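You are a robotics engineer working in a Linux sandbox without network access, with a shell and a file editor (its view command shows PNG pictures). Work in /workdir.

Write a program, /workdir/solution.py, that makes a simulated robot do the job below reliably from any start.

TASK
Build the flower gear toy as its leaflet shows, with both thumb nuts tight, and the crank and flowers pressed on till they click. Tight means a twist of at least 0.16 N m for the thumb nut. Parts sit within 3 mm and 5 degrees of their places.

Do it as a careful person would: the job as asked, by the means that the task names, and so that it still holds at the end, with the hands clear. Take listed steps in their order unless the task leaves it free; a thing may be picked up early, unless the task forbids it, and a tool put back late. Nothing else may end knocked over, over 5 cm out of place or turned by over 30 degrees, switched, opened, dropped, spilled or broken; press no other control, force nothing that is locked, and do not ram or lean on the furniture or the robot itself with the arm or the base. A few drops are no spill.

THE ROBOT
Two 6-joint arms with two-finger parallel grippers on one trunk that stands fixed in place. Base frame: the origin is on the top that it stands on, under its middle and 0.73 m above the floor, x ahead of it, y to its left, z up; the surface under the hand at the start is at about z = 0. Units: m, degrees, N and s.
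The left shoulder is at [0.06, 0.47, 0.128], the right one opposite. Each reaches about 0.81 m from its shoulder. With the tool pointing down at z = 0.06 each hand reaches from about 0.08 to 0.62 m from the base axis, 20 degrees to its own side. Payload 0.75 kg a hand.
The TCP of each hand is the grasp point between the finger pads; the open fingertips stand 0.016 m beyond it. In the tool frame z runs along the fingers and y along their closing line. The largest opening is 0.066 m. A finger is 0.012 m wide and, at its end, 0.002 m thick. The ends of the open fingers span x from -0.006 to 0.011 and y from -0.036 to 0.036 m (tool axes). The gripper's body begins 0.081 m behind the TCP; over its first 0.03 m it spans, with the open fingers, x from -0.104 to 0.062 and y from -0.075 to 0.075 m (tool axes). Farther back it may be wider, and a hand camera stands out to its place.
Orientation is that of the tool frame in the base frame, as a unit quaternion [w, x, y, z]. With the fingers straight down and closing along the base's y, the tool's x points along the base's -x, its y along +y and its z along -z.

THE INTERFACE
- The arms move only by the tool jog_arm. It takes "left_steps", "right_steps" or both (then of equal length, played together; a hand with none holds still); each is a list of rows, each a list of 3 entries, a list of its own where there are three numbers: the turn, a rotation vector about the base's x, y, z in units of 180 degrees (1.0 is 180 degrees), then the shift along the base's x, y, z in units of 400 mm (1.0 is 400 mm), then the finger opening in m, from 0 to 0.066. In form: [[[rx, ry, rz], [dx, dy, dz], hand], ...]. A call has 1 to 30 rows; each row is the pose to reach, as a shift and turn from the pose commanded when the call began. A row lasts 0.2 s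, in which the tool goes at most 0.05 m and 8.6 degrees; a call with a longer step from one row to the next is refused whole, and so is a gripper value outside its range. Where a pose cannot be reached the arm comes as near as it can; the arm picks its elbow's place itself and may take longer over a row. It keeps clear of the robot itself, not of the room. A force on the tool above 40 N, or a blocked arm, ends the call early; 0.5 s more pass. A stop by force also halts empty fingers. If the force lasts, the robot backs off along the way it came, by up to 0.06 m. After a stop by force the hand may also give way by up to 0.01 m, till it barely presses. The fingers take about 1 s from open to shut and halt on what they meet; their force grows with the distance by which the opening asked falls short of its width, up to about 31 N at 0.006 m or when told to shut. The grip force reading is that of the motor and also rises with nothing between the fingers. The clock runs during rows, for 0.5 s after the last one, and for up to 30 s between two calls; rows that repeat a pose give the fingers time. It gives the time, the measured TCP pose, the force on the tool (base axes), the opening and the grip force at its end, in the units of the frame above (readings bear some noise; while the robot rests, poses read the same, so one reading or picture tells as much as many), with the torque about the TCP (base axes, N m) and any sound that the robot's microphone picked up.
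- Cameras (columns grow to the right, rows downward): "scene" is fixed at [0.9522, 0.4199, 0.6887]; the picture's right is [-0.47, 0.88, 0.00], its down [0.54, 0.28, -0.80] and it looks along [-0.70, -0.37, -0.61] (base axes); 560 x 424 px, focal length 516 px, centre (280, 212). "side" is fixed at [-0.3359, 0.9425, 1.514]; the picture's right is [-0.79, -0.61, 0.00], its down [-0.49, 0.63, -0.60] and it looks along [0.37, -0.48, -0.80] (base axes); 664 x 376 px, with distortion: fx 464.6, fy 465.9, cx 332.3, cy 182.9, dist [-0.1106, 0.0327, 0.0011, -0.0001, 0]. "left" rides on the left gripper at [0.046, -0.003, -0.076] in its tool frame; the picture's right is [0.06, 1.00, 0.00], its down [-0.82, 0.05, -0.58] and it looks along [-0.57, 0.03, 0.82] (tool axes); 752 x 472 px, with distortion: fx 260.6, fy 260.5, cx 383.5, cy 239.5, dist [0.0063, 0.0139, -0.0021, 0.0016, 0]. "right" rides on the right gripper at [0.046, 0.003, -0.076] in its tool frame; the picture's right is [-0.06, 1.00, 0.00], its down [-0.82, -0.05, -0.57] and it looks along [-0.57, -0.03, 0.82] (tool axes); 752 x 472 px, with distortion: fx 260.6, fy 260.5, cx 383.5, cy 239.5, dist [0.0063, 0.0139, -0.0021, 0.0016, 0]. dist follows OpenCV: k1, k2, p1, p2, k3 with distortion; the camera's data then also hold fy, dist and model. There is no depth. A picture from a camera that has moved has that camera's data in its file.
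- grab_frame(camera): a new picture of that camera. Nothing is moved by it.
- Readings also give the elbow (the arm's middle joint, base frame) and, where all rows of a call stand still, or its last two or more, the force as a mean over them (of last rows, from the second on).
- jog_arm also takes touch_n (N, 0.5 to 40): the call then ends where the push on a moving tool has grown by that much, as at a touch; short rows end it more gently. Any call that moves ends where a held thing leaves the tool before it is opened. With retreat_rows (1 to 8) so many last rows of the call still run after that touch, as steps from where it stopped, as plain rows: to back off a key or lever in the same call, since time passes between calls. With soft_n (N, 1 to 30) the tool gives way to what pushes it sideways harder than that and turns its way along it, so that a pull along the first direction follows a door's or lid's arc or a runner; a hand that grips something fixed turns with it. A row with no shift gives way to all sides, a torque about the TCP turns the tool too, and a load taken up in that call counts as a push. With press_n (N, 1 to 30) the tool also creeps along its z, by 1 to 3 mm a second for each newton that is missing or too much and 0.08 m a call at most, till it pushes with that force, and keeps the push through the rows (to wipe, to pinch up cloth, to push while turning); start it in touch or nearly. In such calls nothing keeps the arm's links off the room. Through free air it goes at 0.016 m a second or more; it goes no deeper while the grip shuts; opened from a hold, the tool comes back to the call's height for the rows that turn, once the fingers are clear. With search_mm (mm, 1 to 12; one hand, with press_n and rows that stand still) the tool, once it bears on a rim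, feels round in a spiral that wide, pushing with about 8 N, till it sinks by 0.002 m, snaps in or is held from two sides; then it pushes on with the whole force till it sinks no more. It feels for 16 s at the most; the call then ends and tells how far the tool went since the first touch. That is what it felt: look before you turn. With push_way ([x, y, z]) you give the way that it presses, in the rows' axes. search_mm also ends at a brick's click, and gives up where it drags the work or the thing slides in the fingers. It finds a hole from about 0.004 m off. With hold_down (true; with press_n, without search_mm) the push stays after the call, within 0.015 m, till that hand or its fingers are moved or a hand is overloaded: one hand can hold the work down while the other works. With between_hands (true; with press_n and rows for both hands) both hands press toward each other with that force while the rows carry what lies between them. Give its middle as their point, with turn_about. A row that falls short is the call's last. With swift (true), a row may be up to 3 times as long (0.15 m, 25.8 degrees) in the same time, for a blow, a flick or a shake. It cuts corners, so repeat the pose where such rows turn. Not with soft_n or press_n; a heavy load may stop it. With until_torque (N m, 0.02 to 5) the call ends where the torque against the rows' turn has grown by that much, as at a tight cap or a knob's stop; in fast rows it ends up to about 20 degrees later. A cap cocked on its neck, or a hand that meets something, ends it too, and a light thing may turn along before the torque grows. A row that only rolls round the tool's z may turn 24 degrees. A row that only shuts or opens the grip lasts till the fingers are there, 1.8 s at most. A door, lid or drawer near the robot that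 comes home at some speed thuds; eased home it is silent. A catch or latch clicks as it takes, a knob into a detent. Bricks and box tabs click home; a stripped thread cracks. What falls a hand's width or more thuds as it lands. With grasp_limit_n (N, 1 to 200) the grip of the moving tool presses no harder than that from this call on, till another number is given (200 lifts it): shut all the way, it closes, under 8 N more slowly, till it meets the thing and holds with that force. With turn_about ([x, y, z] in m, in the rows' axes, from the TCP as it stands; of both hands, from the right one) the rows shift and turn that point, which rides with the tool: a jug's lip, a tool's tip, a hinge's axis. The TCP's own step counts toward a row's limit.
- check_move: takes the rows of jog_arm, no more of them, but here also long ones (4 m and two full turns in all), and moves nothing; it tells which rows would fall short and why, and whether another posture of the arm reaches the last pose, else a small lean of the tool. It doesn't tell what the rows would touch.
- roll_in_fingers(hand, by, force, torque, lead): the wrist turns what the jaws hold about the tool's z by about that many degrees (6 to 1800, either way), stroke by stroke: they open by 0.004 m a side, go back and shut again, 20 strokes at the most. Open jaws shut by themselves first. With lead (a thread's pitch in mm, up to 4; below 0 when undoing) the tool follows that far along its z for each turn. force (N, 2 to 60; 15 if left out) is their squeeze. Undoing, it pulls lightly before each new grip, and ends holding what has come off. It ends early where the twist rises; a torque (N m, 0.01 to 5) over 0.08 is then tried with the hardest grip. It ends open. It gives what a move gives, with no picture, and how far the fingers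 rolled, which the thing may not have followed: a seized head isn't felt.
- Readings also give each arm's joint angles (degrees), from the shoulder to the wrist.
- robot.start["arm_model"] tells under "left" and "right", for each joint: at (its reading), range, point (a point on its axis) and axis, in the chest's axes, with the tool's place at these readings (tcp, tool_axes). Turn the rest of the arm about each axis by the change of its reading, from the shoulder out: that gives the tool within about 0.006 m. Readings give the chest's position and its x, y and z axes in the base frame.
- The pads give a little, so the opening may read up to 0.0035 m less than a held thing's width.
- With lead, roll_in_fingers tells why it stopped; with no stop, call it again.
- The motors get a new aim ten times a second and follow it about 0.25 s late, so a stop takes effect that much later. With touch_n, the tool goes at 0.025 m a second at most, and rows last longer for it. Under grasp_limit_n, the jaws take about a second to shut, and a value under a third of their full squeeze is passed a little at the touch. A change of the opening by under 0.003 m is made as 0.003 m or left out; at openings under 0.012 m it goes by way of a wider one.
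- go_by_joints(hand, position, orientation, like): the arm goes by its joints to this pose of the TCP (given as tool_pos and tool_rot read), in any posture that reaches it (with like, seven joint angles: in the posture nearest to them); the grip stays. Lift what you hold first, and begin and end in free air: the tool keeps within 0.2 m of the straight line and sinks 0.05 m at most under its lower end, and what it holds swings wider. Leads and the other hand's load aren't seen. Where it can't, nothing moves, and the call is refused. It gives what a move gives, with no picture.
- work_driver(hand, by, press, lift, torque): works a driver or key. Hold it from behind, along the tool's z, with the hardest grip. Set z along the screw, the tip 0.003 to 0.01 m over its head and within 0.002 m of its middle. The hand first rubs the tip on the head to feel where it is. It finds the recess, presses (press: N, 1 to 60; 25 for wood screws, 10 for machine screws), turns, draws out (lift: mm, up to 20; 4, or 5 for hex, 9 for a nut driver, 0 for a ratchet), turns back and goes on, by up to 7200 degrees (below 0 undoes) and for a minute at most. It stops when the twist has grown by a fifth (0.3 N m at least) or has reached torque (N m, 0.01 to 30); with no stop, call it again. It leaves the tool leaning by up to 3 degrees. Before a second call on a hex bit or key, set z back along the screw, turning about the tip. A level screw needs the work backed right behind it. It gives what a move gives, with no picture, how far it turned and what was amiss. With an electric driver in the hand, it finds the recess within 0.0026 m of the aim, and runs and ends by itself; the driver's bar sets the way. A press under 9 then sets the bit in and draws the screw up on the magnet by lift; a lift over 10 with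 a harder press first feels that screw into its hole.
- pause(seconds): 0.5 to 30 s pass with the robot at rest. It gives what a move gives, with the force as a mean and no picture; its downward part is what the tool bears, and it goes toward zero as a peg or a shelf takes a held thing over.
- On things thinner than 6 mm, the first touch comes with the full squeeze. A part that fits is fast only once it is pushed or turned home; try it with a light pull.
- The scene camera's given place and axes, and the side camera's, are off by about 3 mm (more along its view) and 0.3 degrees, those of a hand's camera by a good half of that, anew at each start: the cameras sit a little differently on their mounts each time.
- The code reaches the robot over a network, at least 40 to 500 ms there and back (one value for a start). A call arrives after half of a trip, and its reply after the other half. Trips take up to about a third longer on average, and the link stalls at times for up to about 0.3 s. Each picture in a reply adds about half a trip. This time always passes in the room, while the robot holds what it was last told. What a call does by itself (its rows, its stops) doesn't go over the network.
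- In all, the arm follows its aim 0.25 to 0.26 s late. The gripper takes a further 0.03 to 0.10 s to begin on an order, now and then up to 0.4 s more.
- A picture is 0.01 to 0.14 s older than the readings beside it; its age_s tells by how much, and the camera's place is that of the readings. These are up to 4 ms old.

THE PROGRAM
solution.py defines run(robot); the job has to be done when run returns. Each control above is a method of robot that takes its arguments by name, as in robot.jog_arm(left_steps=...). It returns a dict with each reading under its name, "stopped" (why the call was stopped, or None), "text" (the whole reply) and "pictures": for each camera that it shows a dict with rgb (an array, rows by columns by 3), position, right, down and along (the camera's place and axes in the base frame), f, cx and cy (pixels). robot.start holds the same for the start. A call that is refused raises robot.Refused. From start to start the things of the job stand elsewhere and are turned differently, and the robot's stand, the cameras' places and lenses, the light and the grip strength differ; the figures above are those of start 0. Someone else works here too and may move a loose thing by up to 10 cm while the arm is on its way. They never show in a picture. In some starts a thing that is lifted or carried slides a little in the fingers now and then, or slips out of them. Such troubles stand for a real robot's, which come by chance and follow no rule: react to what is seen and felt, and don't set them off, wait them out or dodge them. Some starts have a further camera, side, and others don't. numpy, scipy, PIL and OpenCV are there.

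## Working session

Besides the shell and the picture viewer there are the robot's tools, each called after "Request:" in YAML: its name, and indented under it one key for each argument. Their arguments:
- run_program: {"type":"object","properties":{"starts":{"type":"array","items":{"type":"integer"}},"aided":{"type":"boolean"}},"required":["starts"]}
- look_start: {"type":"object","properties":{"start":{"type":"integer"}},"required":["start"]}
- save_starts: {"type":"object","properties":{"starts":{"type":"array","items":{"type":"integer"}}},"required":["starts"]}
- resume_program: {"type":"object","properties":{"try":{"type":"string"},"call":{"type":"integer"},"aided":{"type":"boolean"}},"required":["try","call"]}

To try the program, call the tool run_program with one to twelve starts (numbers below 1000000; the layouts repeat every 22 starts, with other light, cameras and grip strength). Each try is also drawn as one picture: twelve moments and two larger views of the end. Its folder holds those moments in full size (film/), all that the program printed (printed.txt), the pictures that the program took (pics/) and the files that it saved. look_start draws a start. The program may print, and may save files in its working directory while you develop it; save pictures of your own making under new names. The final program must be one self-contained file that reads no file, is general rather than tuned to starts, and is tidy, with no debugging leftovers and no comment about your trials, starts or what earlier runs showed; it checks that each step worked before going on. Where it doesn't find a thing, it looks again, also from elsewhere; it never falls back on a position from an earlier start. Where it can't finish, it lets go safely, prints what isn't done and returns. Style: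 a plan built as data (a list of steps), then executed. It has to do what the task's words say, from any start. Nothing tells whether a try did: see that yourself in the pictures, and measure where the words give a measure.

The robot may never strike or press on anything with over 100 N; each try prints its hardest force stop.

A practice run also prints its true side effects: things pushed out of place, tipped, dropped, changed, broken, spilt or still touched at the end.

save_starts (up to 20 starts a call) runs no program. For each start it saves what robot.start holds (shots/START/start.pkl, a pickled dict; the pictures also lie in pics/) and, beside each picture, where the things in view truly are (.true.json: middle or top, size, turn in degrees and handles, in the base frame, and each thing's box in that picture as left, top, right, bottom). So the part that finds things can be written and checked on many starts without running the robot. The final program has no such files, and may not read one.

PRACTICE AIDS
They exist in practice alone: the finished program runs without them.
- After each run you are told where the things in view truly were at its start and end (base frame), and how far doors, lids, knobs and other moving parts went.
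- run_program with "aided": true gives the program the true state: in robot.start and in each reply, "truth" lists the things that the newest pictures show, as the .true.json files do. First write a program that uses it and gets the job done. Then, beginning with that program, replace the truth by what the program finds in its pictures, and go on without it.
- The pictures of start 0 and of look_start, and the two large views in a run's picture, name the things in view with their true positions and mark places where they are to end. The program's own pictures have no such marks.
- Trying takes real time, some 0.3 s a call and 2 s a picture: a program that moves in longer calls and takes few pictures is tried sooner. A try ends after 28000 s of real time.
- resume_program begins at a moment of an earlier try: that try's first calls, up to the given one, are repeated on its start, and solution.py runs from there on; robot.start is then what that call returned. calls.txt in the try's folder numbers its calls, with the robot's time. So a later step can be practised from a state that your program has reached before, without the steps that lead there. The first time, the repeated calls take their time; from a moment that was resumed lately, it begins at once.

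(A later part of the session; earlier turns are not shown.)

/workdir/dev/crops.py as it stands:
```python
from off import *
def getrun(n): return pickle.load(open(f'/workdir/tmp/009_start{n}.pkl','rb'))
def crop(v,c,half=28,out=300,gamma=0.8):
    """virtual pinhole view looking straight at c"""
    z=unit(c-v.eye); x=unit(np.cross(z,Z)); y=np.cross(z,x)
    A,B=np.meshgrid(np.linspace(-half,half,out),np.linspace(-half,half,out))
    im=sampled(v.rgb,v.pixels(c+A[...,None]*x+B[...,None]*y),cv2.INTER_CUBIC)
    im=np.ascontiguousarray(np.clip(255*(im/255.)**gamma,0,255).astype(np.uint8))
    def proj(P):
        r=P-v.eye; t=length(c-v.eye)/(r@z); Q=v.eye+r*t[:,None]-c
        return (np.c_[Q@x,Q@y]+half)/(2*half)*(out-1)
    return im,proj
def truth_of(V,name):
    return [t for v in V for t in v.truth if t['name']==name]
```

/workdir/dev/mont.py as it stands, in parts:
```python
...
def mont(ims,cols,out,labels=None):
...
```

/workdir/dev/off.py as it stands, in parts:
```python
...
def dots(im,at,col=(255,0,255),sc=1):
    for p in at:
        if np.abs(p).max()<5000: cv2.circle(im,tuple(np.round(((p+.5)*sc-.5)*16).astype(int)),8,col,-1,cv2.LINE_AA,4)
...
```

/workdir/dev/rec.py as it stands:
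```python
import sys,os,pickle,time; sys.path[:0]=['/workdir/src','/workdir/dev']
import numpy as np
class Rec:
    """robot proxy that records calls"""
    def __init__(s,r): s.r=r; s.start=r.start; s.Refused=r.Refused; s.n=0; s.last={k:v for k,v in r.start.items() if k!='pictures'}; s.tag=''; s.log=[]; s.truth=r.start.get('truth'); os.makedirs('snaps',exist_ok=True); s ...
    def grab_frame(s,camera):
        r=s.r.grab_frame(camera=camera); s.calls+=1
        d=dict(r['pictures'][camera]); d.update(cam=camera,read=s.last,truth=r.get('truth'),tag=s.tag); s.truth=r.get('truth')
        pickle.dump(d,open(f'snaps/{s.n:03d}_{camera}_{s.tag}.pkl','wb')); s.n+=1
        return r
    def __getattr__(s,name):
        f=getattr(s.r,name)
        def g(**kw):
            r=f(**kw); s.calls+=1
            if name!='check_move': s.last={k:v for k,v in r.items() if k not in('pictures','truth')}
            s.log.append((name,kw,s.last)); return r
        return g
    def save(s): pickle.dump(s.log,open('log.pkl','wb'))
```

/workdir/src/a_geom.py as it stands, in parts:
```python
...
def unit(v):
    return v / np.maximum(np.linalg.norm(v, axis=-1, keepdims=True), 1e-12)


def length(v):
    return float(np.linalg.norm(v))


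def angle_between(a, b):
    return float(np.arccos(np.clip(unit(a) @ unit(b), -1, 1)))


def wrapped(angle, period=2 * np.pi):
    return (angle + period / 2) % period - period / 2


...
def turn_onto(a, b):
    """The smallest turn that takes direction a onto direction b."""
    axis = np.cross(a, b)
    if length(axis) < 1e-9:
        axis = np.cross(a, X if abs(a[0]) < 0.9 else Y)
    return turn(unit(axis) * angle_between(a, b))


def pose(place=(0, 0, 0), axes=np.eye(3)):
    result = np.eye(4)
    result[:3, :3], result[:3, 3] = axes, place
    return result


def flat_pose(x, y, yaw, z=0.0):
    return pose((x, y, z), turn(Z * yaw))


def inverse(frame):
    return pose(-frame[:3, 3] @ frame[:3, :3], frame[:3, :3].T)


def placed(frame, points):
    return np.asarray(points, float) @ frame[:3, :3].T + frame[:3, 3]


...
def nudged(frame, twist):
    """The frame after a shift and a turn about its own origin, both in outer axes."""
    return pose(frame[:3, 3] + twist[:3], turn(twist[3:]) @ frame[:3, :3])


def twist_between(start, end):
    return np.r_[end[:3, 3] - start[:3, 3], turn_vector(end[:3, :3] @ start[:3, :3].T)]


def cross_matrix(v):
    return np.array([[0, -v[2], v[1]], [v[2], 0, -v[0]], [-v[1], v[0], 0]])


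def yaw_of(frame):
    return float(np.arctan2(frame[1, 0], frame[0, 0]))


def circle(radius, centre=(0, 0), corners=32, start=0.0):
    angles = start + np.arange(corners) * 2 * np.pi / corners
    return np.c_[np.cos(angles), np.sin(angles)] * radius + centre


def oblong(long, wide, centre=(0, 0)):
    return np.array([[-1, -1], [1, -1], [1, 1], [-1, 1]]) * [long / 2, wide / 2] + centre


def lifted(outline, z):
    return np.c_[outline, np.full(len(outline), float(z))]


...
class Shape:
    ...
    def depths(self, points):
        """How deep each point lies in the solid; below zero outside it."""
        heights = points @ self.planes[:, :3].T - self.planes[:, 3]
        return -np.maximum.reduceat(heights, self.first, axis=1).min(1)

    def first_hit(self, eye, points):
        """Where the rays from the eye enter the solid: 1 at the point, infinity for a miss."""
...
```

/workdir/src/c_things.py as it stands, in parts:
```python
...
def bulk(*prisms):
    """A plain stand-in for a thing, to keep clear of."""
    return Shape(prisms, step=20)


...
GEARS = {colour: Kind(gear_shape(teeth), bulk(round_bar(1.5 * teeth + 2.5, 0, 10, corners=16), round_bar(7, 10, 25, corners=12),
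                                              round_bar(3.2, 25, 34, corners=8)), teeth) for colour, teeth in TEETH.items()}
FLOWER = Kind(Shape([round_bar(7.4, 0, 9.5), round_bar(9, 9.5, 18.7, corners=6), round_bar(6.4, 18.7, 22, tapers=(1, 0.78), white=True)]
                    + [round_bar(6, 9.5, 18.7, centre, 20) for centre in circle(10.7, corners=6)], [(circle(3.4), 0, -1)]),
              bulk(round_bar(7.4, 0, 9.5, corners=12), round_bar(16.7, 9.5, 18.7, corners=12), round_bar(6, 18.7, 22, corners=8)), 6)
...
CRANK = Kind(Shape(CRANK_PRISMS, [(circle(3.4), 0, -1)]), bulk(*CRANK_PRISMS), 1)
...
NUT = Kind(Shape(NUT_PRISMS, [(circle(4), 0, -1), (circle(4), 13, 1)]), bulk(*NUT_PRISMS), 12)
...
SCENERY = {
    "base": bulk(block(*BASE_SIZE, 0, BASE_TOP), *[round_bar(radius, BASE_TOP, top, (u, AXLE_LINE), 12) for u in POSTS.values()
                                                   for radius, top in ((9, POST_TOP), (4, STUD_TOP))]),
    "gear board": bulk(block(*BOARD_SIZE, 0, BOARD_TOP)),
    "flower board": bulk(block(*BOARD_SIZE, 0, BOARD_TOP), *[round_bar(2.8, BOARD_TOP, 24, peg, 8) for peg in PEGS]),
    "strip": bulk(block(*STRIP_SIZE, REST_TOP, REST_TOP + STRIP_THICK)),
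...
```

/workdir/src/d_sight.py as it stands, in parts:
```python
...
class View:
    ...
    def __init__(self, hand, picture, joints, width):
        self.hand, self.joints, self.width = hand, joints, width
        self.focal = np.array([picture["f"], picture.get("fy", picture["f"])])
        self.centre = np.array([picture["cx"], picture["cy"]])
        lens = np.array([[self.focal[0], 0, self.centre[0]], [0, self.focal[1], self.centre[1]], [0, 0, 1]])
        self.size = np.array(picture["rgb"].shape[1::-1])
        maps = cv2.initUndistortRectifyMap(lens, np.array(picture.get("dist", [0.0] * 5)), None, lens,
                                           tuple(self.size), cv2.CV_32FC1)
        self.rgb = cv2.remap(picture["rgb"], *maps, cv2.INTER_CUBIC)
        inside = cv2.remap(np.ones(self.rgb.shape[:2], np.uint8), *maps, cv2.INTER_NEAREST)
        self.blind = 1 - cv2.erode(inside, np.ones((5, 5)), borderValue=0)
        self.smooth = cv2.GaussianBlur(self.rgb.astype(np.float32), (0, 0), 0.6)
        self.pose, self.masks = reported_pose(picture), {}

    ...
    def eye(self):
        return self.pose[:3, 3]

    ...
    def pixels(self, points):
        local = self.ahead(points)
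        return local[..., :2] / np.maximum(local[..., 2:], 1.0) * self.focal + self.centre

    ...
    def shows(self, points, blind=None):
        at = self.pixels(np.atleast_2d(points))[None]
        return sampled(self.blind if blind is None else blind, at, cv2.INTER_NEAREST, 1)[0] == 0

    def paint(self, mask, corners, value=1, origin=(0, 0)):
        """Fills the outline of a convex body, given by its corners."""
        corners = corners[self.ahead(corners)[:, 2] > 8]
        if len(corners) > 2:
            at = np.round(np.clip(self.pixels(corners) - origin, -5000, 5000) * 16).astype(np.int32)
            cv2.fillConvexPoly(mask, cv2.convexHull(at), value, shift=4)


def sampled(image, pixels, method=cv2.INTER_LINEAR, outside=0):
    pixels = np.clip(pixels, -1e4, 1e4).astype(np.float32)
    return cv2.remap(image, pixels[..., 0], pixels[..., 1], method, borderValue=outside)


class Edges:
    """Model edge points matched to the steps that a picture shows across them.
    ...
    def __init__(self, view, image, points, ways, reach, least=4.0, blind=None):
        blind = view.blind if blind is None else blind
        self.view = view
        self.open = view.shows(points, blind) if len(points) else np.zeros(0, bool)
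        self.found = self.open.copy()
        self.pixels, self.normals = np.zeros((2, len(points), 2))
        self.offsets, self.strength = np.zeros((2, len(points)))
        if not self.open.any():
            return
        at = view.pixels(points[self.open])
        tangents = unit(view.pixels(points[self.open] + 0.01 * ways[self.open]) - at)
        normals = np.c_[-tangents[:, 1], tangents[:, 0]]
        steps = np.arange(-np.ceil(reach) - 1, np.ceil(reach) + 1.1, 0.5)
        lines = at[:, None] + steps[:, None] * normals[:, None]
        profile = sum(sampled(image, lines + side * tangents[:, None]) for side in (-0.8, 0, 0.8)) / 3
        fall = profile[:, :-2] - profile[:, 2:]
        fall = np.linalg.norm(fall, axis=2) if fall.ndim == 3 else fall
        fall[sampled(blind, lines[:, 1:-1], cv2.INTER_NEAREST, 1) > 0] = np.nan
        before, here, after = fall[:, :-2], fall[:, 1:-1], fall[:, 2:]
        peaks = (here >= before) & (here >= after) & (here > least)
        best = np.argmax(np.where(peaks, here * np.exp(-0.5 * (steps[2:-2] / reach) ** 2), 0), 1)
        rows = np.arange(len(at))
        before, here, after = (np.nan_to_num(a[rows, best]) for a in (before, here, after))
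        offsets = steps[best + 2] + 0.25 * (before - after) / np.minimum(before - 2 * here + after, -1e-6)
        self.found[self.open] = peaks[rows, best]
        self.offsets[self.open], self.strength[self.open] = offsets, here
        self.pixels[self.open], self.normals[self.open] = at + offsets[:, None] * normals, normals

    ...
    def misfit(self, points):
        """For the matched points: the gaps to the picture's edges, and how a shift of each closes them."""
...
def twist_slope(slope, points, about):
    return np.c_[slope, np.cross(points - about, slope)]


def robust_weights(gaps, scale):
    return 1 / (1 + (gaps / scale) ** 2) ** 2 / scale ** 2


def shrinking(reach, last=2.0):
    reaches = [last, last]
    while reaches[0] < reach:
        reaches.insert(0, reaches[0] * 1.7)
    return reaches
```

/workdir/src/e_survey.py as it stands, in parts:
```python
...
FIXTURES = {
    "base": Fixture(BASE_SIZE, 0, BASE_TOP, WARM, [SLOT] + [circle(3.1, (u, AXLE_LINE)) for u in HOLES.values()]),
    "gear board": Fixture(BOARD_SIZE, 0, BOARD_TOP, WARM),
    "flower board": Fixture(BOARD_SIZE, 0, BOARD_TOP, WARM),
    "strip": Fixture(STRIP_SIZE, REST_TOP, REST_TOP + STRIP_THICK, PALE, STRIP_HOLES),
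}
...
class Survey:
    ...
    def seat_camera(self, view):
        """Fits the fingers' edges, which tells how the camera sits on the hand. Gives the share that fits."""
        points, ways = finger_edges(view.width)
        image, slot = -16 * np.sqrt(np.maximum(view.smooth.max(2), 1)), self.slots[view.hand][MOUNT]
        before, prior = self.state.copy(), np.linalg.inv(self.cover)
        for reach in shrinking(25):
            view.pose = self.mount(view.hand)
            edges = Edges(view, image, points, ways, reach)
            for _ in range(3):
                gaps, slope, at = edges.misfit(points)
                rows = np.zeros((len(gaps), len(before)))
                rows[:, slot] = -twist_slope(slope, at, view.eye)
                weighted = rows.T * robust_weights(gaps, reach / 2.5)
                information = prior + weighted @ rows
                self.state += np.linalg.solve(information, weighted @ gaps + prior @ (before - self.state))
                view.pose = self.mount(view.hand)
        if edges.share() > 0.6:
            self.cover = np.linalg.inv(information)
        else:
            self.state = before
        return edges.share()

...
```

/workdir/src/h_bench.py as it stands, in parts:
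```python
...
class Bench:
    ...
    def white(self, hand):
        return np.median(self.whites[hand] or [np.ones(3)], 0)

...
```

```bash
cd /workdir; cat dev/exp_data.py | head -50; cat > dev/t_nuts.py <<'E'
from fitdims_min import *
ims=[]
for n in (12,16,18,23):
    V,S,T=prep(n)
    for t in T:
        if sys.argv[1] in t['name']:
            c=np.array(t['centre'])*1000
            vs=near_views(V,c,12)
            row=[crop(v,c,26,120,1.0)[0] for v in vs]; row+=[np.zeros((120,120,3),np.uint8)]*(12-len(row)); ims+=row
mont(ims,12,'/workdir/tmp/a.png')
E
cat > dev/fitdims_min.py <<'E'
from crops import *
from g_parts import *
def prep(n):
    V,S=getrun(n)
    for v in V: v.smooth=cv2.GaussianBlur(v.rgb.astype(np.float32),(0,0),0.6); v.masks={}
    T={}
    for v in V:
        for t in v.truth:
            if not any(u['name']==t['name'] and length(np.array(u['centre'])-t['centre'])<.01 for u in T.values()): T[len(T)]=t
    return V,S,list(T.values())
def near_views(V,c,k=5):
    ok=[v for v in V if v.shows(c+np.array([[0,0,0],[12,0,0],[-12,0,0],[0,12,0],[0,-12,0]])).all()]
    ok.sort(key=lambda v:length(v.eye-c)); return ok[:k]
E
cd dev; python3 t_nuts.py nut
```

```text
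import sys; sys.path.insert(0,'/workdir/dev')
from rec import *
from f_arm import *
import geo0
def run(robot):
    robot=Rec(robot)
    S=Survey({h:inverse(read_pose(robot.start,h))@reported_pose(robot.start['pictures'][h]) for h in SIDE})
    A={h:Arm(robot,h,S) for h in SIDE}; L=[]; things={}
    def go(h,p,R,grip=None):
        a=A[h]; q=a.joints_for(pose(p,R))
        if not in_range(q): print('out',h,p,None if q is None else q/DEG); return False
        st=a.follow(joint_path(h,a.joints,q),grip)
        L.append((h,q,a.aim.copy(),a.joints.copy()))
        if st: print('STOP',st); a.reset_aim()
        return True
    def look(h,tag,loc=True):
        robot.tag=tag; v=A[h].look(); v.blind|=cv2.dilate(geo0.fingermask(h),np.ones((9,9))); S.advance(v)
        if 'base' not in S.known: S.search(v,'base',(285,0))
        if loc: S.locate(v,['base'])
        for t in robot.truth or []: things[(t['name'],)+(tuple(np.round(np.array(t['centre'][:2]),2)) if 'nut' in t['name'] or 'axle' in t['name'] else ())]=t
    def park(h): go(h,[230,SIDE[h]*330,200],hanging(0))
    for h in SIDE: A[h].reset_aim()
    park('right')
    for h in SIDE:
        s=SIDE[h]
        for p,yaw,pitch in (([290,60*s,190],0,0),([270,20*s,130],-50*s,10),([280,60*s,110],30*s,-10),([240,120*s,120],-100*s,0),([280,200*s,190],0,0),([170,130*s,190],0,0),([170,330*s,190],0,0),([280,330*s,190],0,0),([370,330*s,190],0,0),([360,150*s,190],0,15),([300,450*s,190],0,0)):
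            if go(h,p,hanging(yaw*DEG,pitch*DEG)): look(h,'over')
        for k,t in list(things.items()):
            c=np.array(t['centre'])*1000
            if not any(w in k[0] for w in('hub','nut','crank','red fl','blue fl','pink fl','yellow fl')) or (c[1]>0.05e3)!=(h=='left'): continue
            for d,yaw in (([-5,60,75],0),([-5,-60,75],0),([-30,0,60],0)):
                p=c+d+[15,0,0]; p[2]=max(p[2],85)
                if p[0]>340 and p[1]>-240 and p[1]<380: 
                    R=hanging(0,20*DEG); p[0]=min(p[0]+25,400)
                else: R=hanging(0)
                if go(h,p,R): look(h,k[0].replace(' ','-'))
        go(h,[290,60*s,130],hanging(0))
        for w in (66,40,20,6,0):
            go(h,[290,60*s,100],hanging(0),w); A[h].send([A[h].aim]*3); look(h,'fing%d'%w,w==66)
        go(h,[290,60*s,150],hanging(0),66)
        park(h)
    pickle.dump((L,things),open('L.pkl','wb')); robot.save()
    for h in SIDE: e=S.state[S.slots[h]]; print(h,np.round(e[OFFSET]/DEG,1))
```

View /workdir/tmp/a.png

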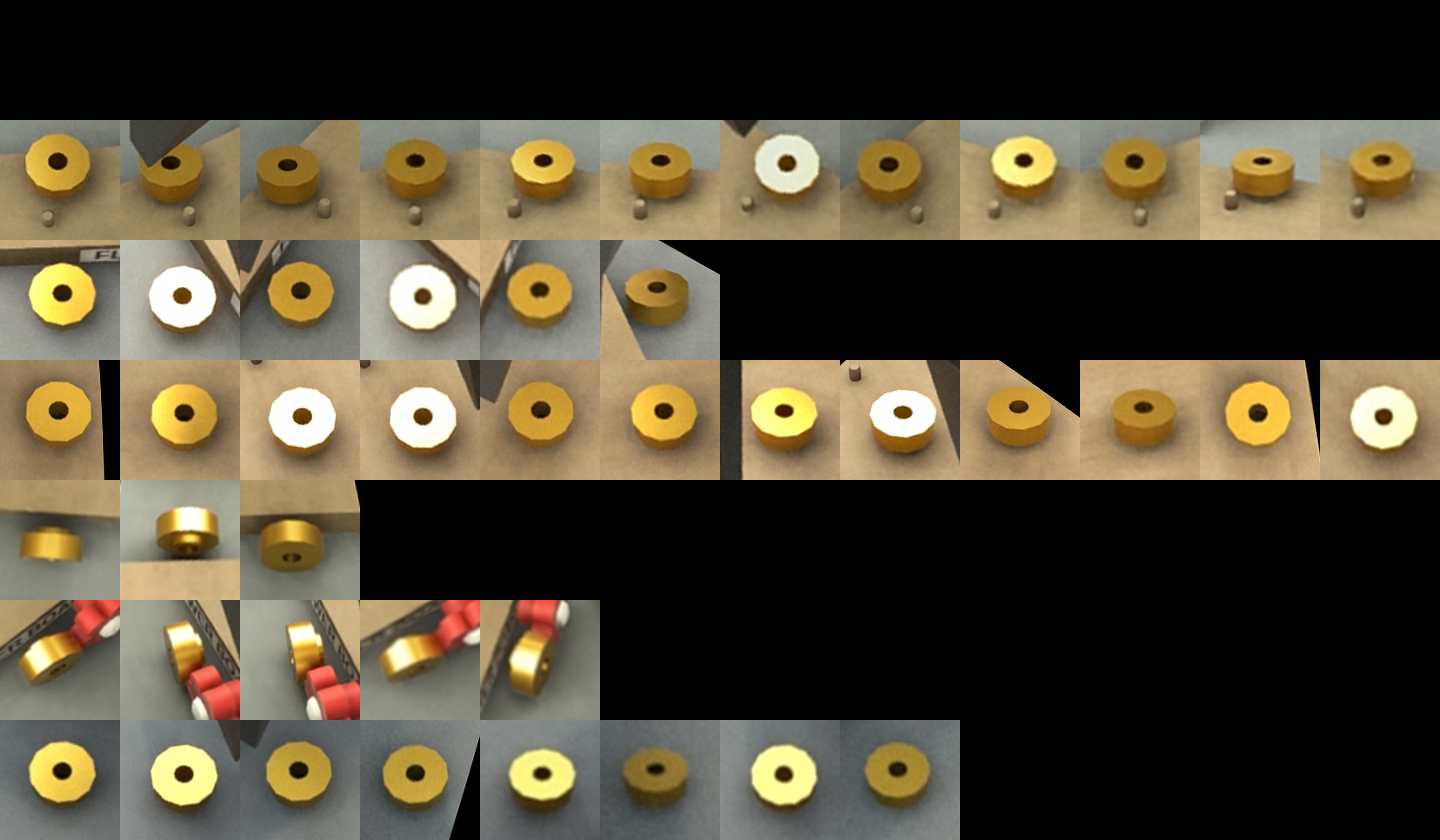

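```bash
cd /workdir; cp -r src tmp/src_old; python3 - <<'E'
import re
p='src/d_sight.py'; s=open(p).read()
s=s.replace('''        self.rgb = cv2.remap(picture["rgb"], *maps, cv2.INTER_CUBIC)
''','''        self.rgb = cv2.GaussianBlur(cv2.remap(picture["rgb"], *maps, cv2.INTER_CUBIC), (0, 0), 0.6)
''').replace('''        self.smooth = cv2.GaussianBlur(self.rgb.astype(np.float32), (0, 0), 0.6)
''','')
s=s.replace("profile = sum(sampled(image, lines + side * tangents[:, None]) for side in (-0.8, 0, 0.8)) / 3","profile = np.mean([sampled(image, lines + side * tangents[:, None]) for side in (-0.8, 0, 0.8)], 0, np.float32)")
open(p,'w').write(s)
p='src/e_survey.py'; s=open(p).read()
s=s.replace("np.maximum(view.smooth.max(2), 1))","np.maximum(view.rgb.max(2), 1, dtype=np.float32))").replace("view.smooth","view.rgb")
open(p,'w').write(s)
p='dev/fitdims_min.py'; s=open(p).read()
s=s.replace("v.smooth=cv2.GaussianBlur(v.rgb.astype(np.float32),(0,0),0.6)","v.rgb=cv2.GaussianBlur(v.rgb,(0,0),0.6)")
open(p,'w').write(s)
E
cat > src/g_parts.py <<'E'
from f_arm import *
from scipy import ndimage
from scipy.spatial import ConvexHull


# ---------------------------------------------------------------- finding the parts

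# Bands of hue (from, to) with their least saturation, and whether the colour may burn out to white.
TINTS = {"red": ([(-5, 13, 0.42)], False), "pink": ([(-40, -5, 0.09)], True), "green": ([(90, 150, 0.18)], False),
         "blue": ([(205, 232, 0.3)], False), "yellow": ([(43, 68, 0.22), (37, 62, 0.58)], True)}


def table_white(view, survey):
    """The colour of the bare table, scaled to a green of one; None if too little of it is in view."""
    grid = np.stack(np.meshgrid(np.arange(120, 440, 8.0), np.arange(-520, 520, 8.0), [0.0]), -1).reshape(-1, 3)
    hidden = view.blind.copy()
    for name in survey.known:
        view.paint(hidden, placed(survey.frame(name), SCENERY[name].corners[0] * [1.06, 1.25, 1]))
    grid = grid[view.shows(grid, hidden)]
    if len(grid) < 100:
        return None
    colours = sampled(view.rgb, view.pixels(grid)[None])[0] + 1.0
    return np.median(colours / colours[:, 1:2], 0)


def tinted(view, tint, white, with_glare=False):
    """The mask of the pixels that have this tint."""
    if not view.masks:
        hue, saturation, value = cv2.split(cv2.cvtColor(np.float32(view.rgb / white / 255), cv2.COLOR_RGB2HSV))
        for name, (bands, _) in TINTS.items():
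            mask = np.any([((hue - low) % 360 < high - low) & (saturation > least) for low, high, least in bands], 0)
            mask = (mask & (value > 0.16) & (view.blind == 0)).astype(np.uint8)
            view.masks[name] = cv2.morphologyEx(mask, cv2.MORPH_OPEN, np.ones((2, 2)))
    if with_glare and TINTS[tint][1]:
        return view.masks[tint] | ((view.rgb.min(2) > 205) & (view.blind == 0))
    return view.masks[tint]


def clearance(points, solids, enough=15.0):
    """The least distance of the points from the table and the solids, counted up to enough; below 0 inside."""
    least = min(points[:, 2].min(), enough)
    for shape, frame in solids:
        local, margin = placed(inverse(frame), points), max(least, 0)
        local = local[((local > shape.low - margin) & (local < shape.high + margin)).all(1)]
        if len(local):
            least = min(least, -shape.depths(local).max())
    return float(least)


def part_edges(view, shape, frame, reach, screens=()):
    """Matches the edges of a shape that no screen (shape, frame) hides. Gives the match and the shape's points."""
    points, ways, outer = shape.edges(placed(inverse(frame), view.eye))
    world = placed(frame, points)
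    for other, place in screens:
        if len(world):
            into = inverse(place)
            clear = other.first_hit(placed(into, view.eye), placed(into, world)) > 0.99
            points, ways, outer, world = points[clear], ways[clear], outer[clear], world[clear]
    edges = Edges(view, view.rgb, world, ways @ frame[:3, :3].T, reach, least=5.0)
    edges.outer = outer
    return edges, points


def belief(frame, about, spreads):
    """The information on a frame that may shift and turn by these spreads at another frame, in that one's axes."""
    carry = np.kron(np.eye(2), about[:3, :3].T)
    carry[:3, 3:] = -about[:3, :3].T @ cross_matrix(about[:3, 3] - frame[:3, 3])
    return carry.T @ np.diag(1 / np.square(spreads)) @ carry


def refine(shape, frame, views, reach, screens=(), prior=np.diag([0.01] * 3 + [4.0] * 3)):
    """Fits a shape's edges in the pictures, from a pose near the right one."""
    start = frame
    for reach in shrinking(reach):
        matches = [part_edges(view, shape, frame, reach, screens) for view in views]
        for _ in range(3):
            information, pull = prior.copy(), prior @ twist_between(frame, start)
            for edges, points in matches:
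                gaps, slope, at = edges.misfit(placed(frame, points))
                rows = twist_slope(slope, at, frame[:3, 3])
                weights = np.minimum(edges.strength / 25, 1) * np.where(edges.outer, 1, 0.5)
                weighted = rows.T * robust_weights(gaps, reach / 2.5) * weights[edges.found]
                information += weighted @ rows
                pull += weighted @ gaps
            frame = nudged(frame, np.linalg.solve(information, pull))
    return frame


def agreement(shape, frame, views, screens=()):
    """The share of a shape's edges that the pictures show in their places."""
    matched = total = 0.0
    for view in views:
        edges, _ = part_edges(view, shape, frame, 2, screens)
        weights = np.where(edges.outer, 1, 0.5)
        matched += (weights * edges.found * np.exp(-0.5 * (edges.offsets / 0.6) ** 2) * np.minimum(edges.strength / 15, 1)).sum()
        total += (weights * edges.open).sum()
    return matched / (total + 10)


def coloured_spots(views, masks, xs, ys):
    """Places where the pictures agree on a coloured patch, the best first."""
    grid = np.stack(np.meshgrid(np.arange(*xs, 4.0), np.arange(*ys, 4.0), [10.0, 20.0, 30.0], indexing="ij"), -1)
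    hits, seen = np.zeros((2,) + grid.shape[:3])
    for view, mask in zip(views, masks):
        at = view.pixels(grid.reshape(len(grid), -1, 3))
        weight = (200 / np.linalg.norm(grid - view.eye, axis=-1)) ** 2
        hits += weight * sampled(mask, at, cv2.INTER_NEAREST).reshape(weight.shape)
        seen += weight * (sampled(view.blind, at, cv2.INTER_NEAREST, 1) == 0).reshape(weight.shape)
    votes = ndimage.uniform_filter(hits / (seen + 0.15), (5, 5, 1))
    spots = []
    while votes.max() > 0.15:
        spots.append(grid[np.unravel_index(np.argmax(votes), votes.shape)])
        votes[np.linalg.norm((grid - spots[-1])[..., :2], axis=-1) < 26] = 0
    return spots


def patch_at(view, mask, spot, radius):
    """The outline (pixels) of the coloured patch at a spot, and which of its corners are its own."""
    sight = turn_onto(Z, unit(spot - view.eye))
    near, core = np.zeros((2,) + mask.shape, np.uint8)
    view.paint(near, spot + lifted(circle(radius + 12), 0) @ sight.T)
    view.paint(core, spot + lifted(circle(0.6 * radius), 0) @ sight.T)
    count, labels = cv2.connectedComponents(mask & near)
    sizes = np.bincount(labels[core > 0], minlength=count + 1)[1:]
    if sizes.max() < 15:
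        return np.zeros((0, 2)), np.zeros(0, bool)
    patch = np.isin(labels, 1 + np.flatnonzero(sizes > 0.15 * sizes.max()))
    hull = cv2.convexHull(np.argwhere(patch)[:, ::-1].astype(np.int32))[:, 0]
    return hull, cv2.dilate(view.blind | (1 - near), np.ones((5, 5)))[hull[:, 1], hull[:, 0]] == 0


def tangent_planes(views, masks, spot, radius):
    """Planes through the eyes that touch the coloured patch: outward normals, and distances from the spot."""
    planes = [np.zeros((0, 4))]
    for view, mask in zip(views, masks):
        hull, own = patch_at(view, mask, spot, radius)
        if len(hull):
            sight, ways = turn_onto(Z, unit(spot - view.eye)), circle(1.0, corners=12)
            rays = view.rays(hull) @ sight
            reach = rays[:, :2] / rays[:, 2:] @ ways.T
            normals = (unit(np.c_[ways, -reach.max(0)]) @ sight.T)[own[reach.argmax(0)]]
            planes.append(np.c_[normals, normals @ (view.eye - spot)])
    return np.concatenate(planes)


def attitudes(count, spins):
    """Turns that point z evenly all round, upright first, each with these spins about z."""
    heights = np.linspace(1, -1, count)
    azimuths = np.arange(count) * np.pi * (3 - np.sqrt(5))
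    return Rotation.from_euler("ZYZ", [(azimuth, np.arccos(height), spin - azimuth)
                                       for azimuth, height in zip(azimuths, heights) for spin in spins]).as_matrix()


def coloured_hull(shape):
    points = np.concatenate([corners for corners, white in zip(shape.corners, shape.white) if not white])
    return points[ConvexHull(points).vertices]


def likely_poses(kind, planes, spot, floors, count=5):
    """Poses of a part that fit the patch's tangent planes and reach down to one of the floors (heights)."""
    shape, normals = kind.shape, planes[:, :3]
    points = coloured_hull(shape) - shape.middle
    turns = attitudes(240, np.arange(0, 2 * np.pi / kind.folds - 1e-6, 20 * DEG))
    left = planes[:, 3] - np.concatenate([(normals @ some @ points.T).max(2) for some in np.array_split(turns, 12)])
    weights = np.ones_like(left)
    for _ in range(5):
        weighted = normals.T * weights[:, None]
        shifts = np.linalg.solve(weighted @ normals + 0.01 * np.eye(3), weighted @ left[..., None])[..., 0]
        misses = left - shifts @ normals.T
        weights = 1 / (1 + (misses / np.where(misses < 0, 1.0, 2.0)) ** 2)
    lowest = spot[2] + shifts[:, 2] + (turns[:, 2] @ (kind.bulk.points - shape.middle).T).min(1)
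    costs = (np.log1p(misses ** 2) * np.where(misses < 0, 0.6, 1)).sum(1)
    costs += 4 * np.log1p(np.abs(lowest[:, None] - floors).min(1) ** 2 / 9)
    poses, best = [], 0
    while len(poses) < count:
        poses.append(pose(spot + shifts[best] - turns[best] @ shape.middle, turns[best]))
        alike = turns[:, :, 2] @ turns[best, :, 2] > np.cos(24 * DEG)
        costs[alike & ((turns[:, :, 0] @ turns[best, :, 0] > 0.7) | (kind.folds > 1))] = np.inf
        best = np.argmin(costs)
    return poses


def best_spin(kind, frame, views, screens):
    spins = np.arange(6 if kind.folds > 1 else 1) * 2 * np.pi / kind.folds / 6
    return max((frame @ flat_pose(0, 0, spin) for spin in spins), key=lambda spun: agreement(kind.shape, spun, views, screens))


def merit(kind, frame, views, planes, spot, solids):
    """How well a pose explains the pictures: by the edges, by the patch's outline, and by resting on something."""
    misses = planes[:, 3] - ((placed(frame, coloured_hull(kind.shape)) - spot) @ planes[:, :3].T).max(0)
    outline = np.mean(1 / (1 + (misses / np.where(misses < 0, 3.0, 2.0)) ** 2))
    gap = clearance(placed(frame, np.r_[kind.shape.points, kind.shape.edge_points]), solids)
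    return agreement(kind.shape, frame, views, solids) * outline ** 0.5 / (1 + (max(abs(gap) - 1.5, 0) / 5) ** 2)


def recognise(kind, views, masks, spot, floors, solids):
    """The best pose of a part at a spot, with its merit."""
    planes = tangent_planes(views, masks, spot, kind.shape.radius)
    results = [(0.0, None)]
    for frame in likely_poses(kind, planes, spot, floors) if len(planes) >= 10 else ():
        frame = refine(kind.shape, best_spin(kind, frame, views[:2], solids), views[:3], 4, solids)
        frame = refine(kind.shape, best_spin(kind, frame, views[:2], solids), views, 3, solids)
        results.append((merit(kind, frame, views, planes, spot, solids), frame))
    return max(results, key=lambda result: result[0])
E
cat > dev/find2.py <<'E'
from fitdims_min import *
FAM={'red':{'red hub gear':GEARS['red'],'red flower':FLOWER},'blue':{'blue hub gear':GEARS['blue'],'blue flower':FLOWER},'pink':{'pink hub gear':GEARS['pink'],'pink flower':FLOWER},
'green':{'green hub gear':GEARS['green'],'green crank':CRANK},'yellow':{'yellow hub gear':GEARS['yellow'],'yellow flower':FLOWER,'thumb nut':NUT}}
def whites(V,S): return {h:np.median([w for v in V if v.hand==h for w in [table_white(v,S)] if w is not None],0) for h in SIDE}
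if __name__=='__main__':
  for n in eval(sys.argv[1]):
    V,S,T=prep(n); W=whites(V,S)
    solids=[(bulk(Prism(oblong(*FIXTURES[k].size),0 if k!='strip' else 14,FIXTURES[k].top)),S.frame(k)) for k in S.known]
    over=[v for v in V if v.tag=='over']
    for tint,kinds in FAM.items():
        t0=time.time()
        spots=coloured_spots(over,[tinted(v,tint,W[v.hand]) for v in over],(100,540),(-580,580))
        for sp in spots:
            tr=[t for t in T if t['name'] in kinds and length(np.array(t['centre'])*1000-sp)<25]
            vs=near_views(V,sp,4)
            if not tr: print(n,tint,'spot',sp,'no truth'); continue
            if len(vs)<2: print(n,tint,sp,'few views'); continue
            t=tr[0]; c=np.array(t['centre'])*1000
            floors=[0]+[sh.high[2] for sh,F in solids if sh.depths(placed(inverse(F),[[*sp[:2],15]]))[0]>-20]
            ms=[tinted(v,tint,W[v.hand],True) for v in vs]
            res={k:recognise(K,vs,ms,sp,floors,solids) for k,K in kinds.items()}
            b=max(res,key=lambda k:res[k][0]); sc,F=res[t['name']]; K=kinds[t['name']]
            if F is None: print(n,t['name'],'none'); continue
            print(n,'%-16s'%t['name'],'OK ' if b==t['name'] else 'BAD','%3d'%t['tilt'],'%.2f'%sc,['%.2f'%r[0] for k,r in res.items() if k!=t['name']],placed(F,K.shape.middle)-c,round(angle_between(F[:3,2],Z)/DEG,1),round(wrapped(yaw_of(F)-t['yaw']*DEG,2*np.pi/K.folds)/DEG,1),'d%d'%length(vs[min(2,len(vs)-1)].eye-c),'%.1fs'%(time.time()-t0)); t0=time.time()
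E
cd dev; (python3 find2.py "(12,16)" > ../tmp/o1.txt & python3 find2.py "(18,23)" > ../tmp/o2.txt; wait); cat ../tmp/o1.txt ../tmp/o2.txt
```

```text
12 red hub gear     OK    0 0.59 ['0.13'] [3.75 0.69 0.47] 0.7 -0.2 d172 5.0s
12 red spot [404. 368.  10.] no truth
12 red hub gear     OK    0 0.54 ['0.12'] [3.88 0.49 0.32] 1.0 -0.2 d175 3.8s
12 red spot [380. 380.  20.] no truth
12 red flower       OK   64 0.67 ['0.00'] [ 5.48 -0.08  0.2 ] 64.1 -29.6 d170 3.4s
12 red spot [364. 328.  30.] no truth
12 red spot [416. 344.  10.] no truth
12 red spot [520. -92.  30.] no truth
12 red spot [404. 396.  10.] no truth
12 red spot [ 404. -216.   10.] no truth
12 red spot [ 360. -184.   30.] no truth
12 red spot [352. 380.  30.] no truth
12 blue spot [428. 204.  20.] no truth
12 blue hub gear    OK    0 0.67 ['0.04'] [4.01 0.37 0.28] 0.5 0.6 d169 3.0s
12 blue hub gear    OK    0 0.67 ['0.13'] [4.01 0.37 0.29] 0.5 0.6 d165 3.1s
12 blue flower      OK    0 0.72 ['0.00'] [ 6.39  0.23 -0.08] 1.4 0.6 d157 2.6s
12 blue spot [416. 228.  10.] no truth
12 blue spot [440. 180.  10.] no truth
12 blue spot [384. 180.  30.] no truth
12 blue spot [452. 216.  10.] no truth
12 blue spot [ 328. -388.   10.] no truth
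12 pink hub gear    OK  121 0.68 ['0.15'] [3.85 1.12 0.26] 121.3 1.6 d169 1.9s
12 pink flower      OK   90 0.58 ['0.20'] [ 7.05 -0.02  0.49] 90.3 -0.6 d167 2.0s
12 pink flower      OK   90 0.55 ['0.18'] [7.1  0.09 0.47] 90.5 -0.8 d166 1.2s
12 pink spot [292. 424.  30.] no truth
12 pink hub gear    OK  121 0.64 ['0.20'] [3.85 1.12 0.26] 121.3 1.6 d170 1.1s
12 green hub gear   OK    0 0.63 ['0.12'] [4.92 0.93 0.4 ] 0.3 -0.3 d173 2.5s
12 green crank      OK   90 0.71 ['0.03'] [ 6.9  -0.01  0.49] 90.2 0.2 d180 3.6s
12 green hub gear   OK    0 0.63 ['0.11'] [4.93 0.93 0.4 ] 0.2 -0.3 d174 3.0s
12 green spot [288. 204.  10.] no truth
12 green hub gear   OK    0 0.59 ['0.15'] [4.94 0.84 0.39] 0.4 -0.2 d168 3.0s
12 green spot [ 312. -472.   10.] no truth
12 green spot [312. 188.  10.] no truth
12 yellow hub gear  OK    0 0.60 ['0.14', '0.04'] [3.7  0.78 0.6 ] 0.3 0.6 d171 3.2s
12 yellow flower    OK    0 0.69 ['0.11', '0.07'] [ 6.01  0.18 -0.  ] 0.8 0.2 d168 3.0s
12 thumb nut        OK    0 0.68 ['0.03', '0.08'] [ 5.9   0.46 -0.28] 0.1 0.4 d215 3.0s
12 yellow spot [308. 344.  10.] no truth
12 yellow [ 216. -232.   20.] few views
12 yellow spot [ 436. -280.   10.] no truth
12 yellow spot [ 536. -108.   30.] no truth
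12 yellow hub gear  OK    0 0.60 ['0.20', '0.16'] [3.83 0.8  0.47] 0.5 0.5 d170 2.9s
12 yellow spot [ 332. -280.   10.] no truth
12 yellow spot [324. 320.  10.] no truth
12 yellow spot [ 300. -168.   30.] no truth
12 yellow spot [ 332. -308.   10.] no truth
12 yellow spot [ 308. -264.   10.] no truth
16 red hub gear     OK    0 0.65 ['0.14'] [ 2.02 -1.24  0.81] 0.5 0.1 d202 4.5s
16 red hub gear     OK    0 0.59 ['0.08'] [ 2.23 -1.41  0.47] 0.4 0.1 d181 4.7s
16 red spot [396. 368.  20.] no truth
16 red flower       OK    0 0.67 ['0.02'] [ 0.68 -1.85 -0.08] 1.2 -0.3 d164 3.6s
16 red spot [396. 340.  20.] no truth
16 red spot [344. 360.  30.] no truth
16 red spot [388. 396.  10.] no truth
16 red spot [ 404. -344.   10.] no truth
16 red spot [420. 356.  10.] no truth
16 red spot [ 516. -216.   30.] no truth
16 red spot [416. 388.  10.] no truth
16 red spot [ 380. -360.   10.] no truth
16 red spot [356. 324.  30.] no truth
16 red spot [ 404. -316.   10.] no truth
16 blue hub gear    OK    0 0.57 ['0.12'] [ 2.21 -1.78  0.36] 0.4 0.2 d147 3.2s
16 blue hub gear    OK    0 0.71 ['0.15'] [ 2.06 -1.84  0.37] 0.4 0.2 d199 3.6s
16 blue flower      OK  180 0.68 ['0.00'] [ 0.22 -2.26  0.13] 179.1 -0.5 d163 3.8s
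16 blue spot [384. 248.  20.] no truth
16 blue spot [408. 232.  10.] no truth
16 blue spot [360. 204.  30.] no truth
16 blue flower      OK  180 0.67 ['0.00'] [ 0.22 -2.26  0.13] 179.1 -0.4 d168 3.6s
16 blue spot [396. 196.  10.] no truth
16 blue spot [ 320. -476.   30.] no truth
16 pink hub gear    OK    0 0.61 ['0.21'] [ 2.2  -1.75  0.85] 0.2 0.4 d148 1.6s
16 pink flower      OK  180 0.66 ['0.23'] [ 0.91 -1.94  0.27] 178.7 -0.3 d203 1.4s
16 pink spot [ 432. -240.   30.] no truth
16 pink flower      OK  180 0.63 ['0.23'] [ 0.94 -1.92  0.17] 178.9 -0.3 d191 1.2s
16 pink spot [252. 436.  10.] no truth
16 pink spot [ 432. -212.   30.] no truth
16 pink spot [ 480. -240.   10.] no truth
16 green hub gear   OK    0 0.61 ['0.10'] [ 2.13 -1.21  0.44] 0.2 0.2 d162 3.4s
16 green crank      OK   90 0.70 ['0.03'] [ 0.97 -1.57  0.55] 89.9 0.1 d148 2.8s
16 green hub gear   OK    0 0.61 ['0.15'] [ 2.13 -1.22  0.45] 0.2 0.2 d163 3.0s
16 green spot [304. 228.  10.] no truth
16 green spot [316. 264.  10.] no truth
16 green spot [268. 268.  30.] no truth
16 green spot [ 268. -452.   10.] no truth
16 green spot [292. 280.  10.] no truth
16 yellow hub gear  OK    0 0.64 ['0.15', '0.02'] [ 2.35 -1.69  0.76] 0.5 0.1 d161 3.7s
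16 yellow flower    OK    0 0.57 ['0.10', '0.05'] [ 0.78 -1.88  0.18] 2.1 0.3 d166 3.7s
16 thumb nut        OK    0 0.66 ['0.04', '0.07'] [ 0.54 -1.64  0.11] 1.9 0.3 d155 3.1s
16 thumb nut        OK    0 0.68 ['0.02', '0.18'] [ 0.43 -1.17  0.53] 1.4 0.2 d171 3.0s
16 yellow spot [ 380. -268.   10.] no truth
16 yellow spot [304. 352.  10.] no truth
16 yellow spot [ 396. -244.   10.] no truth
16 yellow spot [ 192. -248.   30.] no truth
16 yellow spot [ 328. -408.   10.] no truth
16 yellow spot [292. 316.  20.] no truth
16 yellow spot [284. 128.  30.] no truth
16 yellow spot [332.   0.  10.] no truth
16 yellow spot [316.  24.  30.] no truth
18 red hub gear     OK    0 0.65 ['0.11'] [3.   2.7  0.64] 0.3 -0.3 d165 5.0s
18 red hub gear     OK    0 0.65 ['0.08'] [2.98 2.71 0.69] 0.3 -0.3 d161 4.0s
18 red hub gear     OK    0 0.69 ['0.11'] [3.1  2.73 0.43] 0.4 -0.3 d168 4.5s
18 red spot [444. 388.  10.] no truth
18 red flower       OK   90 0.52 ['0.02'] [3.74 2.57 0.2 ] 90.5 1.1 d368 2.9s
18 red spot [460. 364.  10.] no truth
18 red spot [420. 404.  10.] no truth
18 red spot [432. 336.  30.] no truth
18 red spot [384. 368.  30.] no truth
18 red spot [496. -80.  30.] no truth
18 red spot [536. -68.  10.] no truth
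18 red spot [ 176. -364.   30.] no truth
18 red spot [ 184. -416.   10.] no truth
18 blue hub gear    OK    0 0.59 ['0.12'] [3.29 2.77 0.51] 0.6 -0.1 d148 3.5s
18 blue hub gear    OK    0 0.61 ['0.11'] [3.29 2.63 0.36] 0.4 -0.0 d153 2.9s
18 blue spot [392. 196.  20.] no truth
18 blue flower      OK    0 0.72 ['0.03'] [ 3.78  2.8  -0.29] 1.1 -0.3 d251 2.6s
18 blue spot [368. 240.  30.] no truth
18 blue spot [416. 212.  10.] no truth
18 blue spot [404. 248.  10.] no truth
18 blue spot [ 296. -380.   10.] no truth
18 blue spot [368. 184.  30.] no truth
18 blue spot [428. 236.  10.] no truth
18 pink hub gear    OK    0 0.57 ['0.19'] [3.34 2.73 0.46] 0.3 -0.0 d146 1.4s
18 pink flower      OK   90 0.66 ['0.18'] [ 3.97  2.   -0.09] 90.1 -0.4 d266 1.3s
18 pink spot [408. 304.  10.] no truth
18 pink spot [ 344. -196.   30.] no truth
18 pink spot [ 380. -208.   10.] no truth
18 pink spot [408. 276.  10.] no truth
18 pink spot [396. 328.  10.] no truth
18 green hub gear   OK    0 0.63 ['0.12'] [3.3  2.42 0.25] 0.3 0.0 d168 3.3s
18 green crank      OK   90 0.69 ['0.02'] [3.74 3.1  0.43] 90.5 1.0 d166 2.7s
18 green spot [284. 244.  20.] no truth
18 green spot [312. 244.  10.] no truth
18 green hub gear   OK    0 0.61 ['0.16'] [3.26 2.52 0.46] 0.2 -0.0 d164 2.5s
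18 green spot [ 436. -292.   10.] no truth
18 yellow hub gear  OK    0 0.61 ['0.16', '0.03'] [3.18 2.6  0.59] 0.5 0.3 d166 3.5s
18 yellow flower    OK    0 0.67 ['0.11', '0.17'] [ 3.1   2.67 -0.29] 1.8 -0.1 d257 2.8s
18 thumb nut        OK   90 0.58 ['0.03', '0.16'] [3.62 2.14 0.11] 90.8 -1.6 d306 2.7s
18 thumb nut        OK   90 0.19 ['0.00', '0.01'] [ 7.81  9.76 -1.86] 82.5 8.7 d180 3.3s
18 yellow spot [300. 360.  10.] no truth
18 yellow hub gear  OK    0 0.61 ['0.22', '0.20'] [3.18 2.6  0.59] 0.4 0.2 d162 2.8s
18 yellow spot [ 348. -284.   10.] no truth
18 yellow spot [ 288. -152.   30.] no truth
18 yellow hub gear  OK    0 0.62 ['0.21', '0.23'] [3.09 2.5  0.59] 0.6 0.2 d166 2.9s
23 red hub gear     OK    0 0.57 ['0.12'] [ 1.97 -1.57  0.62] 0.7 -0.4 d167 4.9s
23 red hub gear     OK    0 0.57 ['0.14'] [ 1.97 -1.58  0.62] 0.7 -0.4 d167 4.1s
23 red hub gear     OK    0 0.57 ['0.12'] [ 1.98 -1.55  0.61] 0.6 -0.4 d160 3.5s
23 red spot [444. 380.  10.] no truth
23 red flower       OK    0 0.60 ['0.01'] [ 0.43 -1.76  0.02] 2.0 0.0 d166 3.3s
23 red spot [396. 344.  30.] no truth
23 red spot [436. 408.  10.] no truth
23 red spot [492. -44.  30.] no truth
23 red spot [392. 400.  30.] no truth
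23 red spot [444. 348.  10.] no truth
23 red spot [ 284. -464.   10.] no truth
23 red spot [524. -44.  10.] no truth
23 red spot [532. -72.  10.] no truth
23 red spot [536. 100.  20.] no truth
23 red spot [ 312. -448.   10.] no truth
23 red spot [412. 420.  10.] no truth
23 blue hub gear    OK    0 0.57 ['0.11'] [ 1.91 -1.44  0.42] 0.5 0.3 d150 3.9s
23 blue spot [400. 280.  10.] no truth
23 blue spot [412. 256.  10.] no truth
23 blue flower      OK    0 0.60 ['0.02'] [ 1.3  -2.15 -0.11] 1.2 -0.1 d148 3.8s
23 blue spot [368. 284.  30.] no truth
23 blue spot [428. 280.  10.] no truth
23 blue spot [392. 236.  30.] no truth
23 blue spot [ 364. -436.   10.] no truth
23 blue spot [356. 248.  30.] no truth
23 blue spot [412. 304.  10.] no truth
23 blue spot [ 380. -408.   10.] no truth
23 pink hub gear    OK  121 0.64 ['0.14'] [ 2.56 -1.15  0.15] 121.5 -1.1 d166 1.5s
23 pink flower      OK    0 0.60 ['0.14'] [ 1.37 -1.29  0.22] 2.2 -0.4 d165 1.3s
23 pink spot [292. 436.  30.] no truth
23 pink hub gear    OK  121 0.61 ['0.17'] [ 2.57 -1.15  0.14] 121.5 -1.1 d166 1.1s
23 pink spot [ 360. -336.   10.] no truth
23 pink spot [340. 460.  10.] no truth
23 pink hub gear    OK  121 0.65 ['0.23'] [ 2.58 -1.15  0.09] 121.5 -1.0 d166 1.3s
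23 green hub gear   OK    0 0.56 ['0.08'] [ 1.81 -1.38  0.32] 0.7 0.0 d168 2.6s
23 green crank      OK   90 0.70 ['0.03'] [ 0.4  -1.85  0.91] 90.1 -0.5 d165 2.6s
23 green spot [304. 196.  10.] no truth
23 green spot [316. 160.  10.] no truth
23 green spot [268. 160.  30.] no truth
23 green spot [292. 144.  30.] no truth
23 green spot [ 404. -476.   10.] no truth
23 green spot [272. 192.  30.] no truth
23 yellow hub gear  OK    0 0.60 ['0.14', '0.15'] [ 2.28 -1.11  0.52] 0.3 -0.6 d167 3.5s
23 thumb nut        OK    0 0.68 ['0.01', '0.07'] [ 1.61 -0.93 -0.08] 1.9 2.2 d173 3.2s
23 yellow spot [ 288. -268.   30.] no truth
23 yellow flower    OK    0 0.59 ['0.13', '0.07'] [ 0.74 -1.62  0.18] 1.5 0.2 d168 3.1s
23 yellow flower    OK    0 0.60 ['0.08', '0.25'] [ 0.65 -1.82  0.31] 1.6 -0.1 d171 3.1s
23 yellow hub gear  OK    0 0.62 ['0.23', '0.22'] [ 2.12 -1.24  0.62] 0.3 -0.5 d167 3.3s
23 yellow spot [ 448. -352.   10.] no truth
23 yellow spot [308. 108.  30.] no truth
23 yellow spot [288. 304.  30.] no truth
23 yellow spot [ 288. -176.   30.] no truth
23 yellow spot [192.   0.  30.] no truth
23 yellow spot [276. 356.  10.] no truth
23 yellow spot [ 300. -244.   10.] no truth
23 yellow spot [ 440. -404.   10.] no truth
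23 yellow spot [184. -52.  30.] no truth
```

```bash
cd /workdir/dev; cat > t_leaf.py <<'E'
from fitdims_min import *
def find_leaflet(views, solids):
    wide, high = LEAFLET_SIZE[0] / 2, np.arange(10, 130, 12.0)
    slope = np.array([0, np.sin(LEAFLET_LEAN), np.cos(LEAFLET_LEAN)])
    foot = np.arange(-wide + 10, wide, 20)[:, None] * X
    sides = [side * wide * X + high[:, None] * slope for side in (-1, 1)]
    inner = np.concatenate([foot + 4 * slope, sides[0] + 4 * X, sides[1] - 4 * X])
    outer = np.concatenate([foot - 4 * Y, sides[0] - 4 * X, sides[1] + 4 * X])
    pictures = []
    for view in views:
        hidden = view.blind.copy()
        for shape, frame in solids:
            view.paint(hidden, placed(frame, shape.points))
        pictures.append((view, np.log(view.rgb.min(2) + np.float32(10)), cv2.dilate(hidden, np.ones((5, 5)))))

    def contrast(guesses):
        frames = np.array([flat_pose(*guess) for guess in guesses])
        points = np.r_[inner, outer] @ frames[:, :3, :3].transpose(0, 2, 1) + frames[:, None, :3, 3]
        total = 0
        for view, image, hidden in pictures:
            at = view.pixels(points)
            inside, outside = np.split(np.where(sampled(hidden, at, cv2.INTER_NEAREST, 1), np.nan, sampled(image, at)), 2, 1)
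            total += np.nansum(np.clip(inside - outside, -0.3, 0.3), 1)
        return total

    best = np.array([480, 0, -90 * DEG])
    for spans in ((80, 0, 12 * DEG), (0, 200, 0), (12, 12, 2 * DEG)):
        axes = [np.arange(-span, span + step / 2, step) for span, step in zip(spans, (3, 3, 0.5 * DEG))]
        guesses = best + np.stack(np.meshgrid(*axes), -1).reshape(-1, 3)
        c=contrast(guesses); best = guesses[np.argmax(c)]
    return flat_pose(*best),c.max()
for n in (12,16,18,23):
    V,S,T=prep(n); over=[v for v in V if v.tag=='over']; t0=time.time()
    F,c=find_leaflet(over,[(SCENERY[k],S.frame(k)) for k in S.known]); t=[t for t in T if 'leaflet' in t['name']]
    print(n,F[:2,3],yaw_of(F)/DEG,c,time.time()-t0,t[0] if t else None)
    if n==16:
        ims=[]
        for v in (over[9],over[20],over[12],over[19]):
            im=v.rgb.copy(); sl=np.array([0,np.sin(LEAFLET_LEAN),np.cos(LEAFLET_LEAN)])
            P=np.concatenate([np.linspace(-210,210,60)[:,None]*X,-210*X+np.linspace(0,297,40)[:,None]*sl,210*X+np.linspace(0,297,40)[:,None]*sl]); dots(im,v.pixels(placed(F,P))); ims.append(im)
        mont(ims,2,'/workdir/tmp/a.png')
E
python3 t_leaf.py
```

```text
12 [478.  13.] -87.49999999999997 78.79567 0.47370147705078125 None
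16 [490. -20.] -92.5 44.296955 0.46691107749938965 None
18 [460.  22.] -89.49999999999997 75.064926 0.4582390785217285 None
23 [463.  61.] -94.99999999999999 80.107445 0.4508399963378906 None
```

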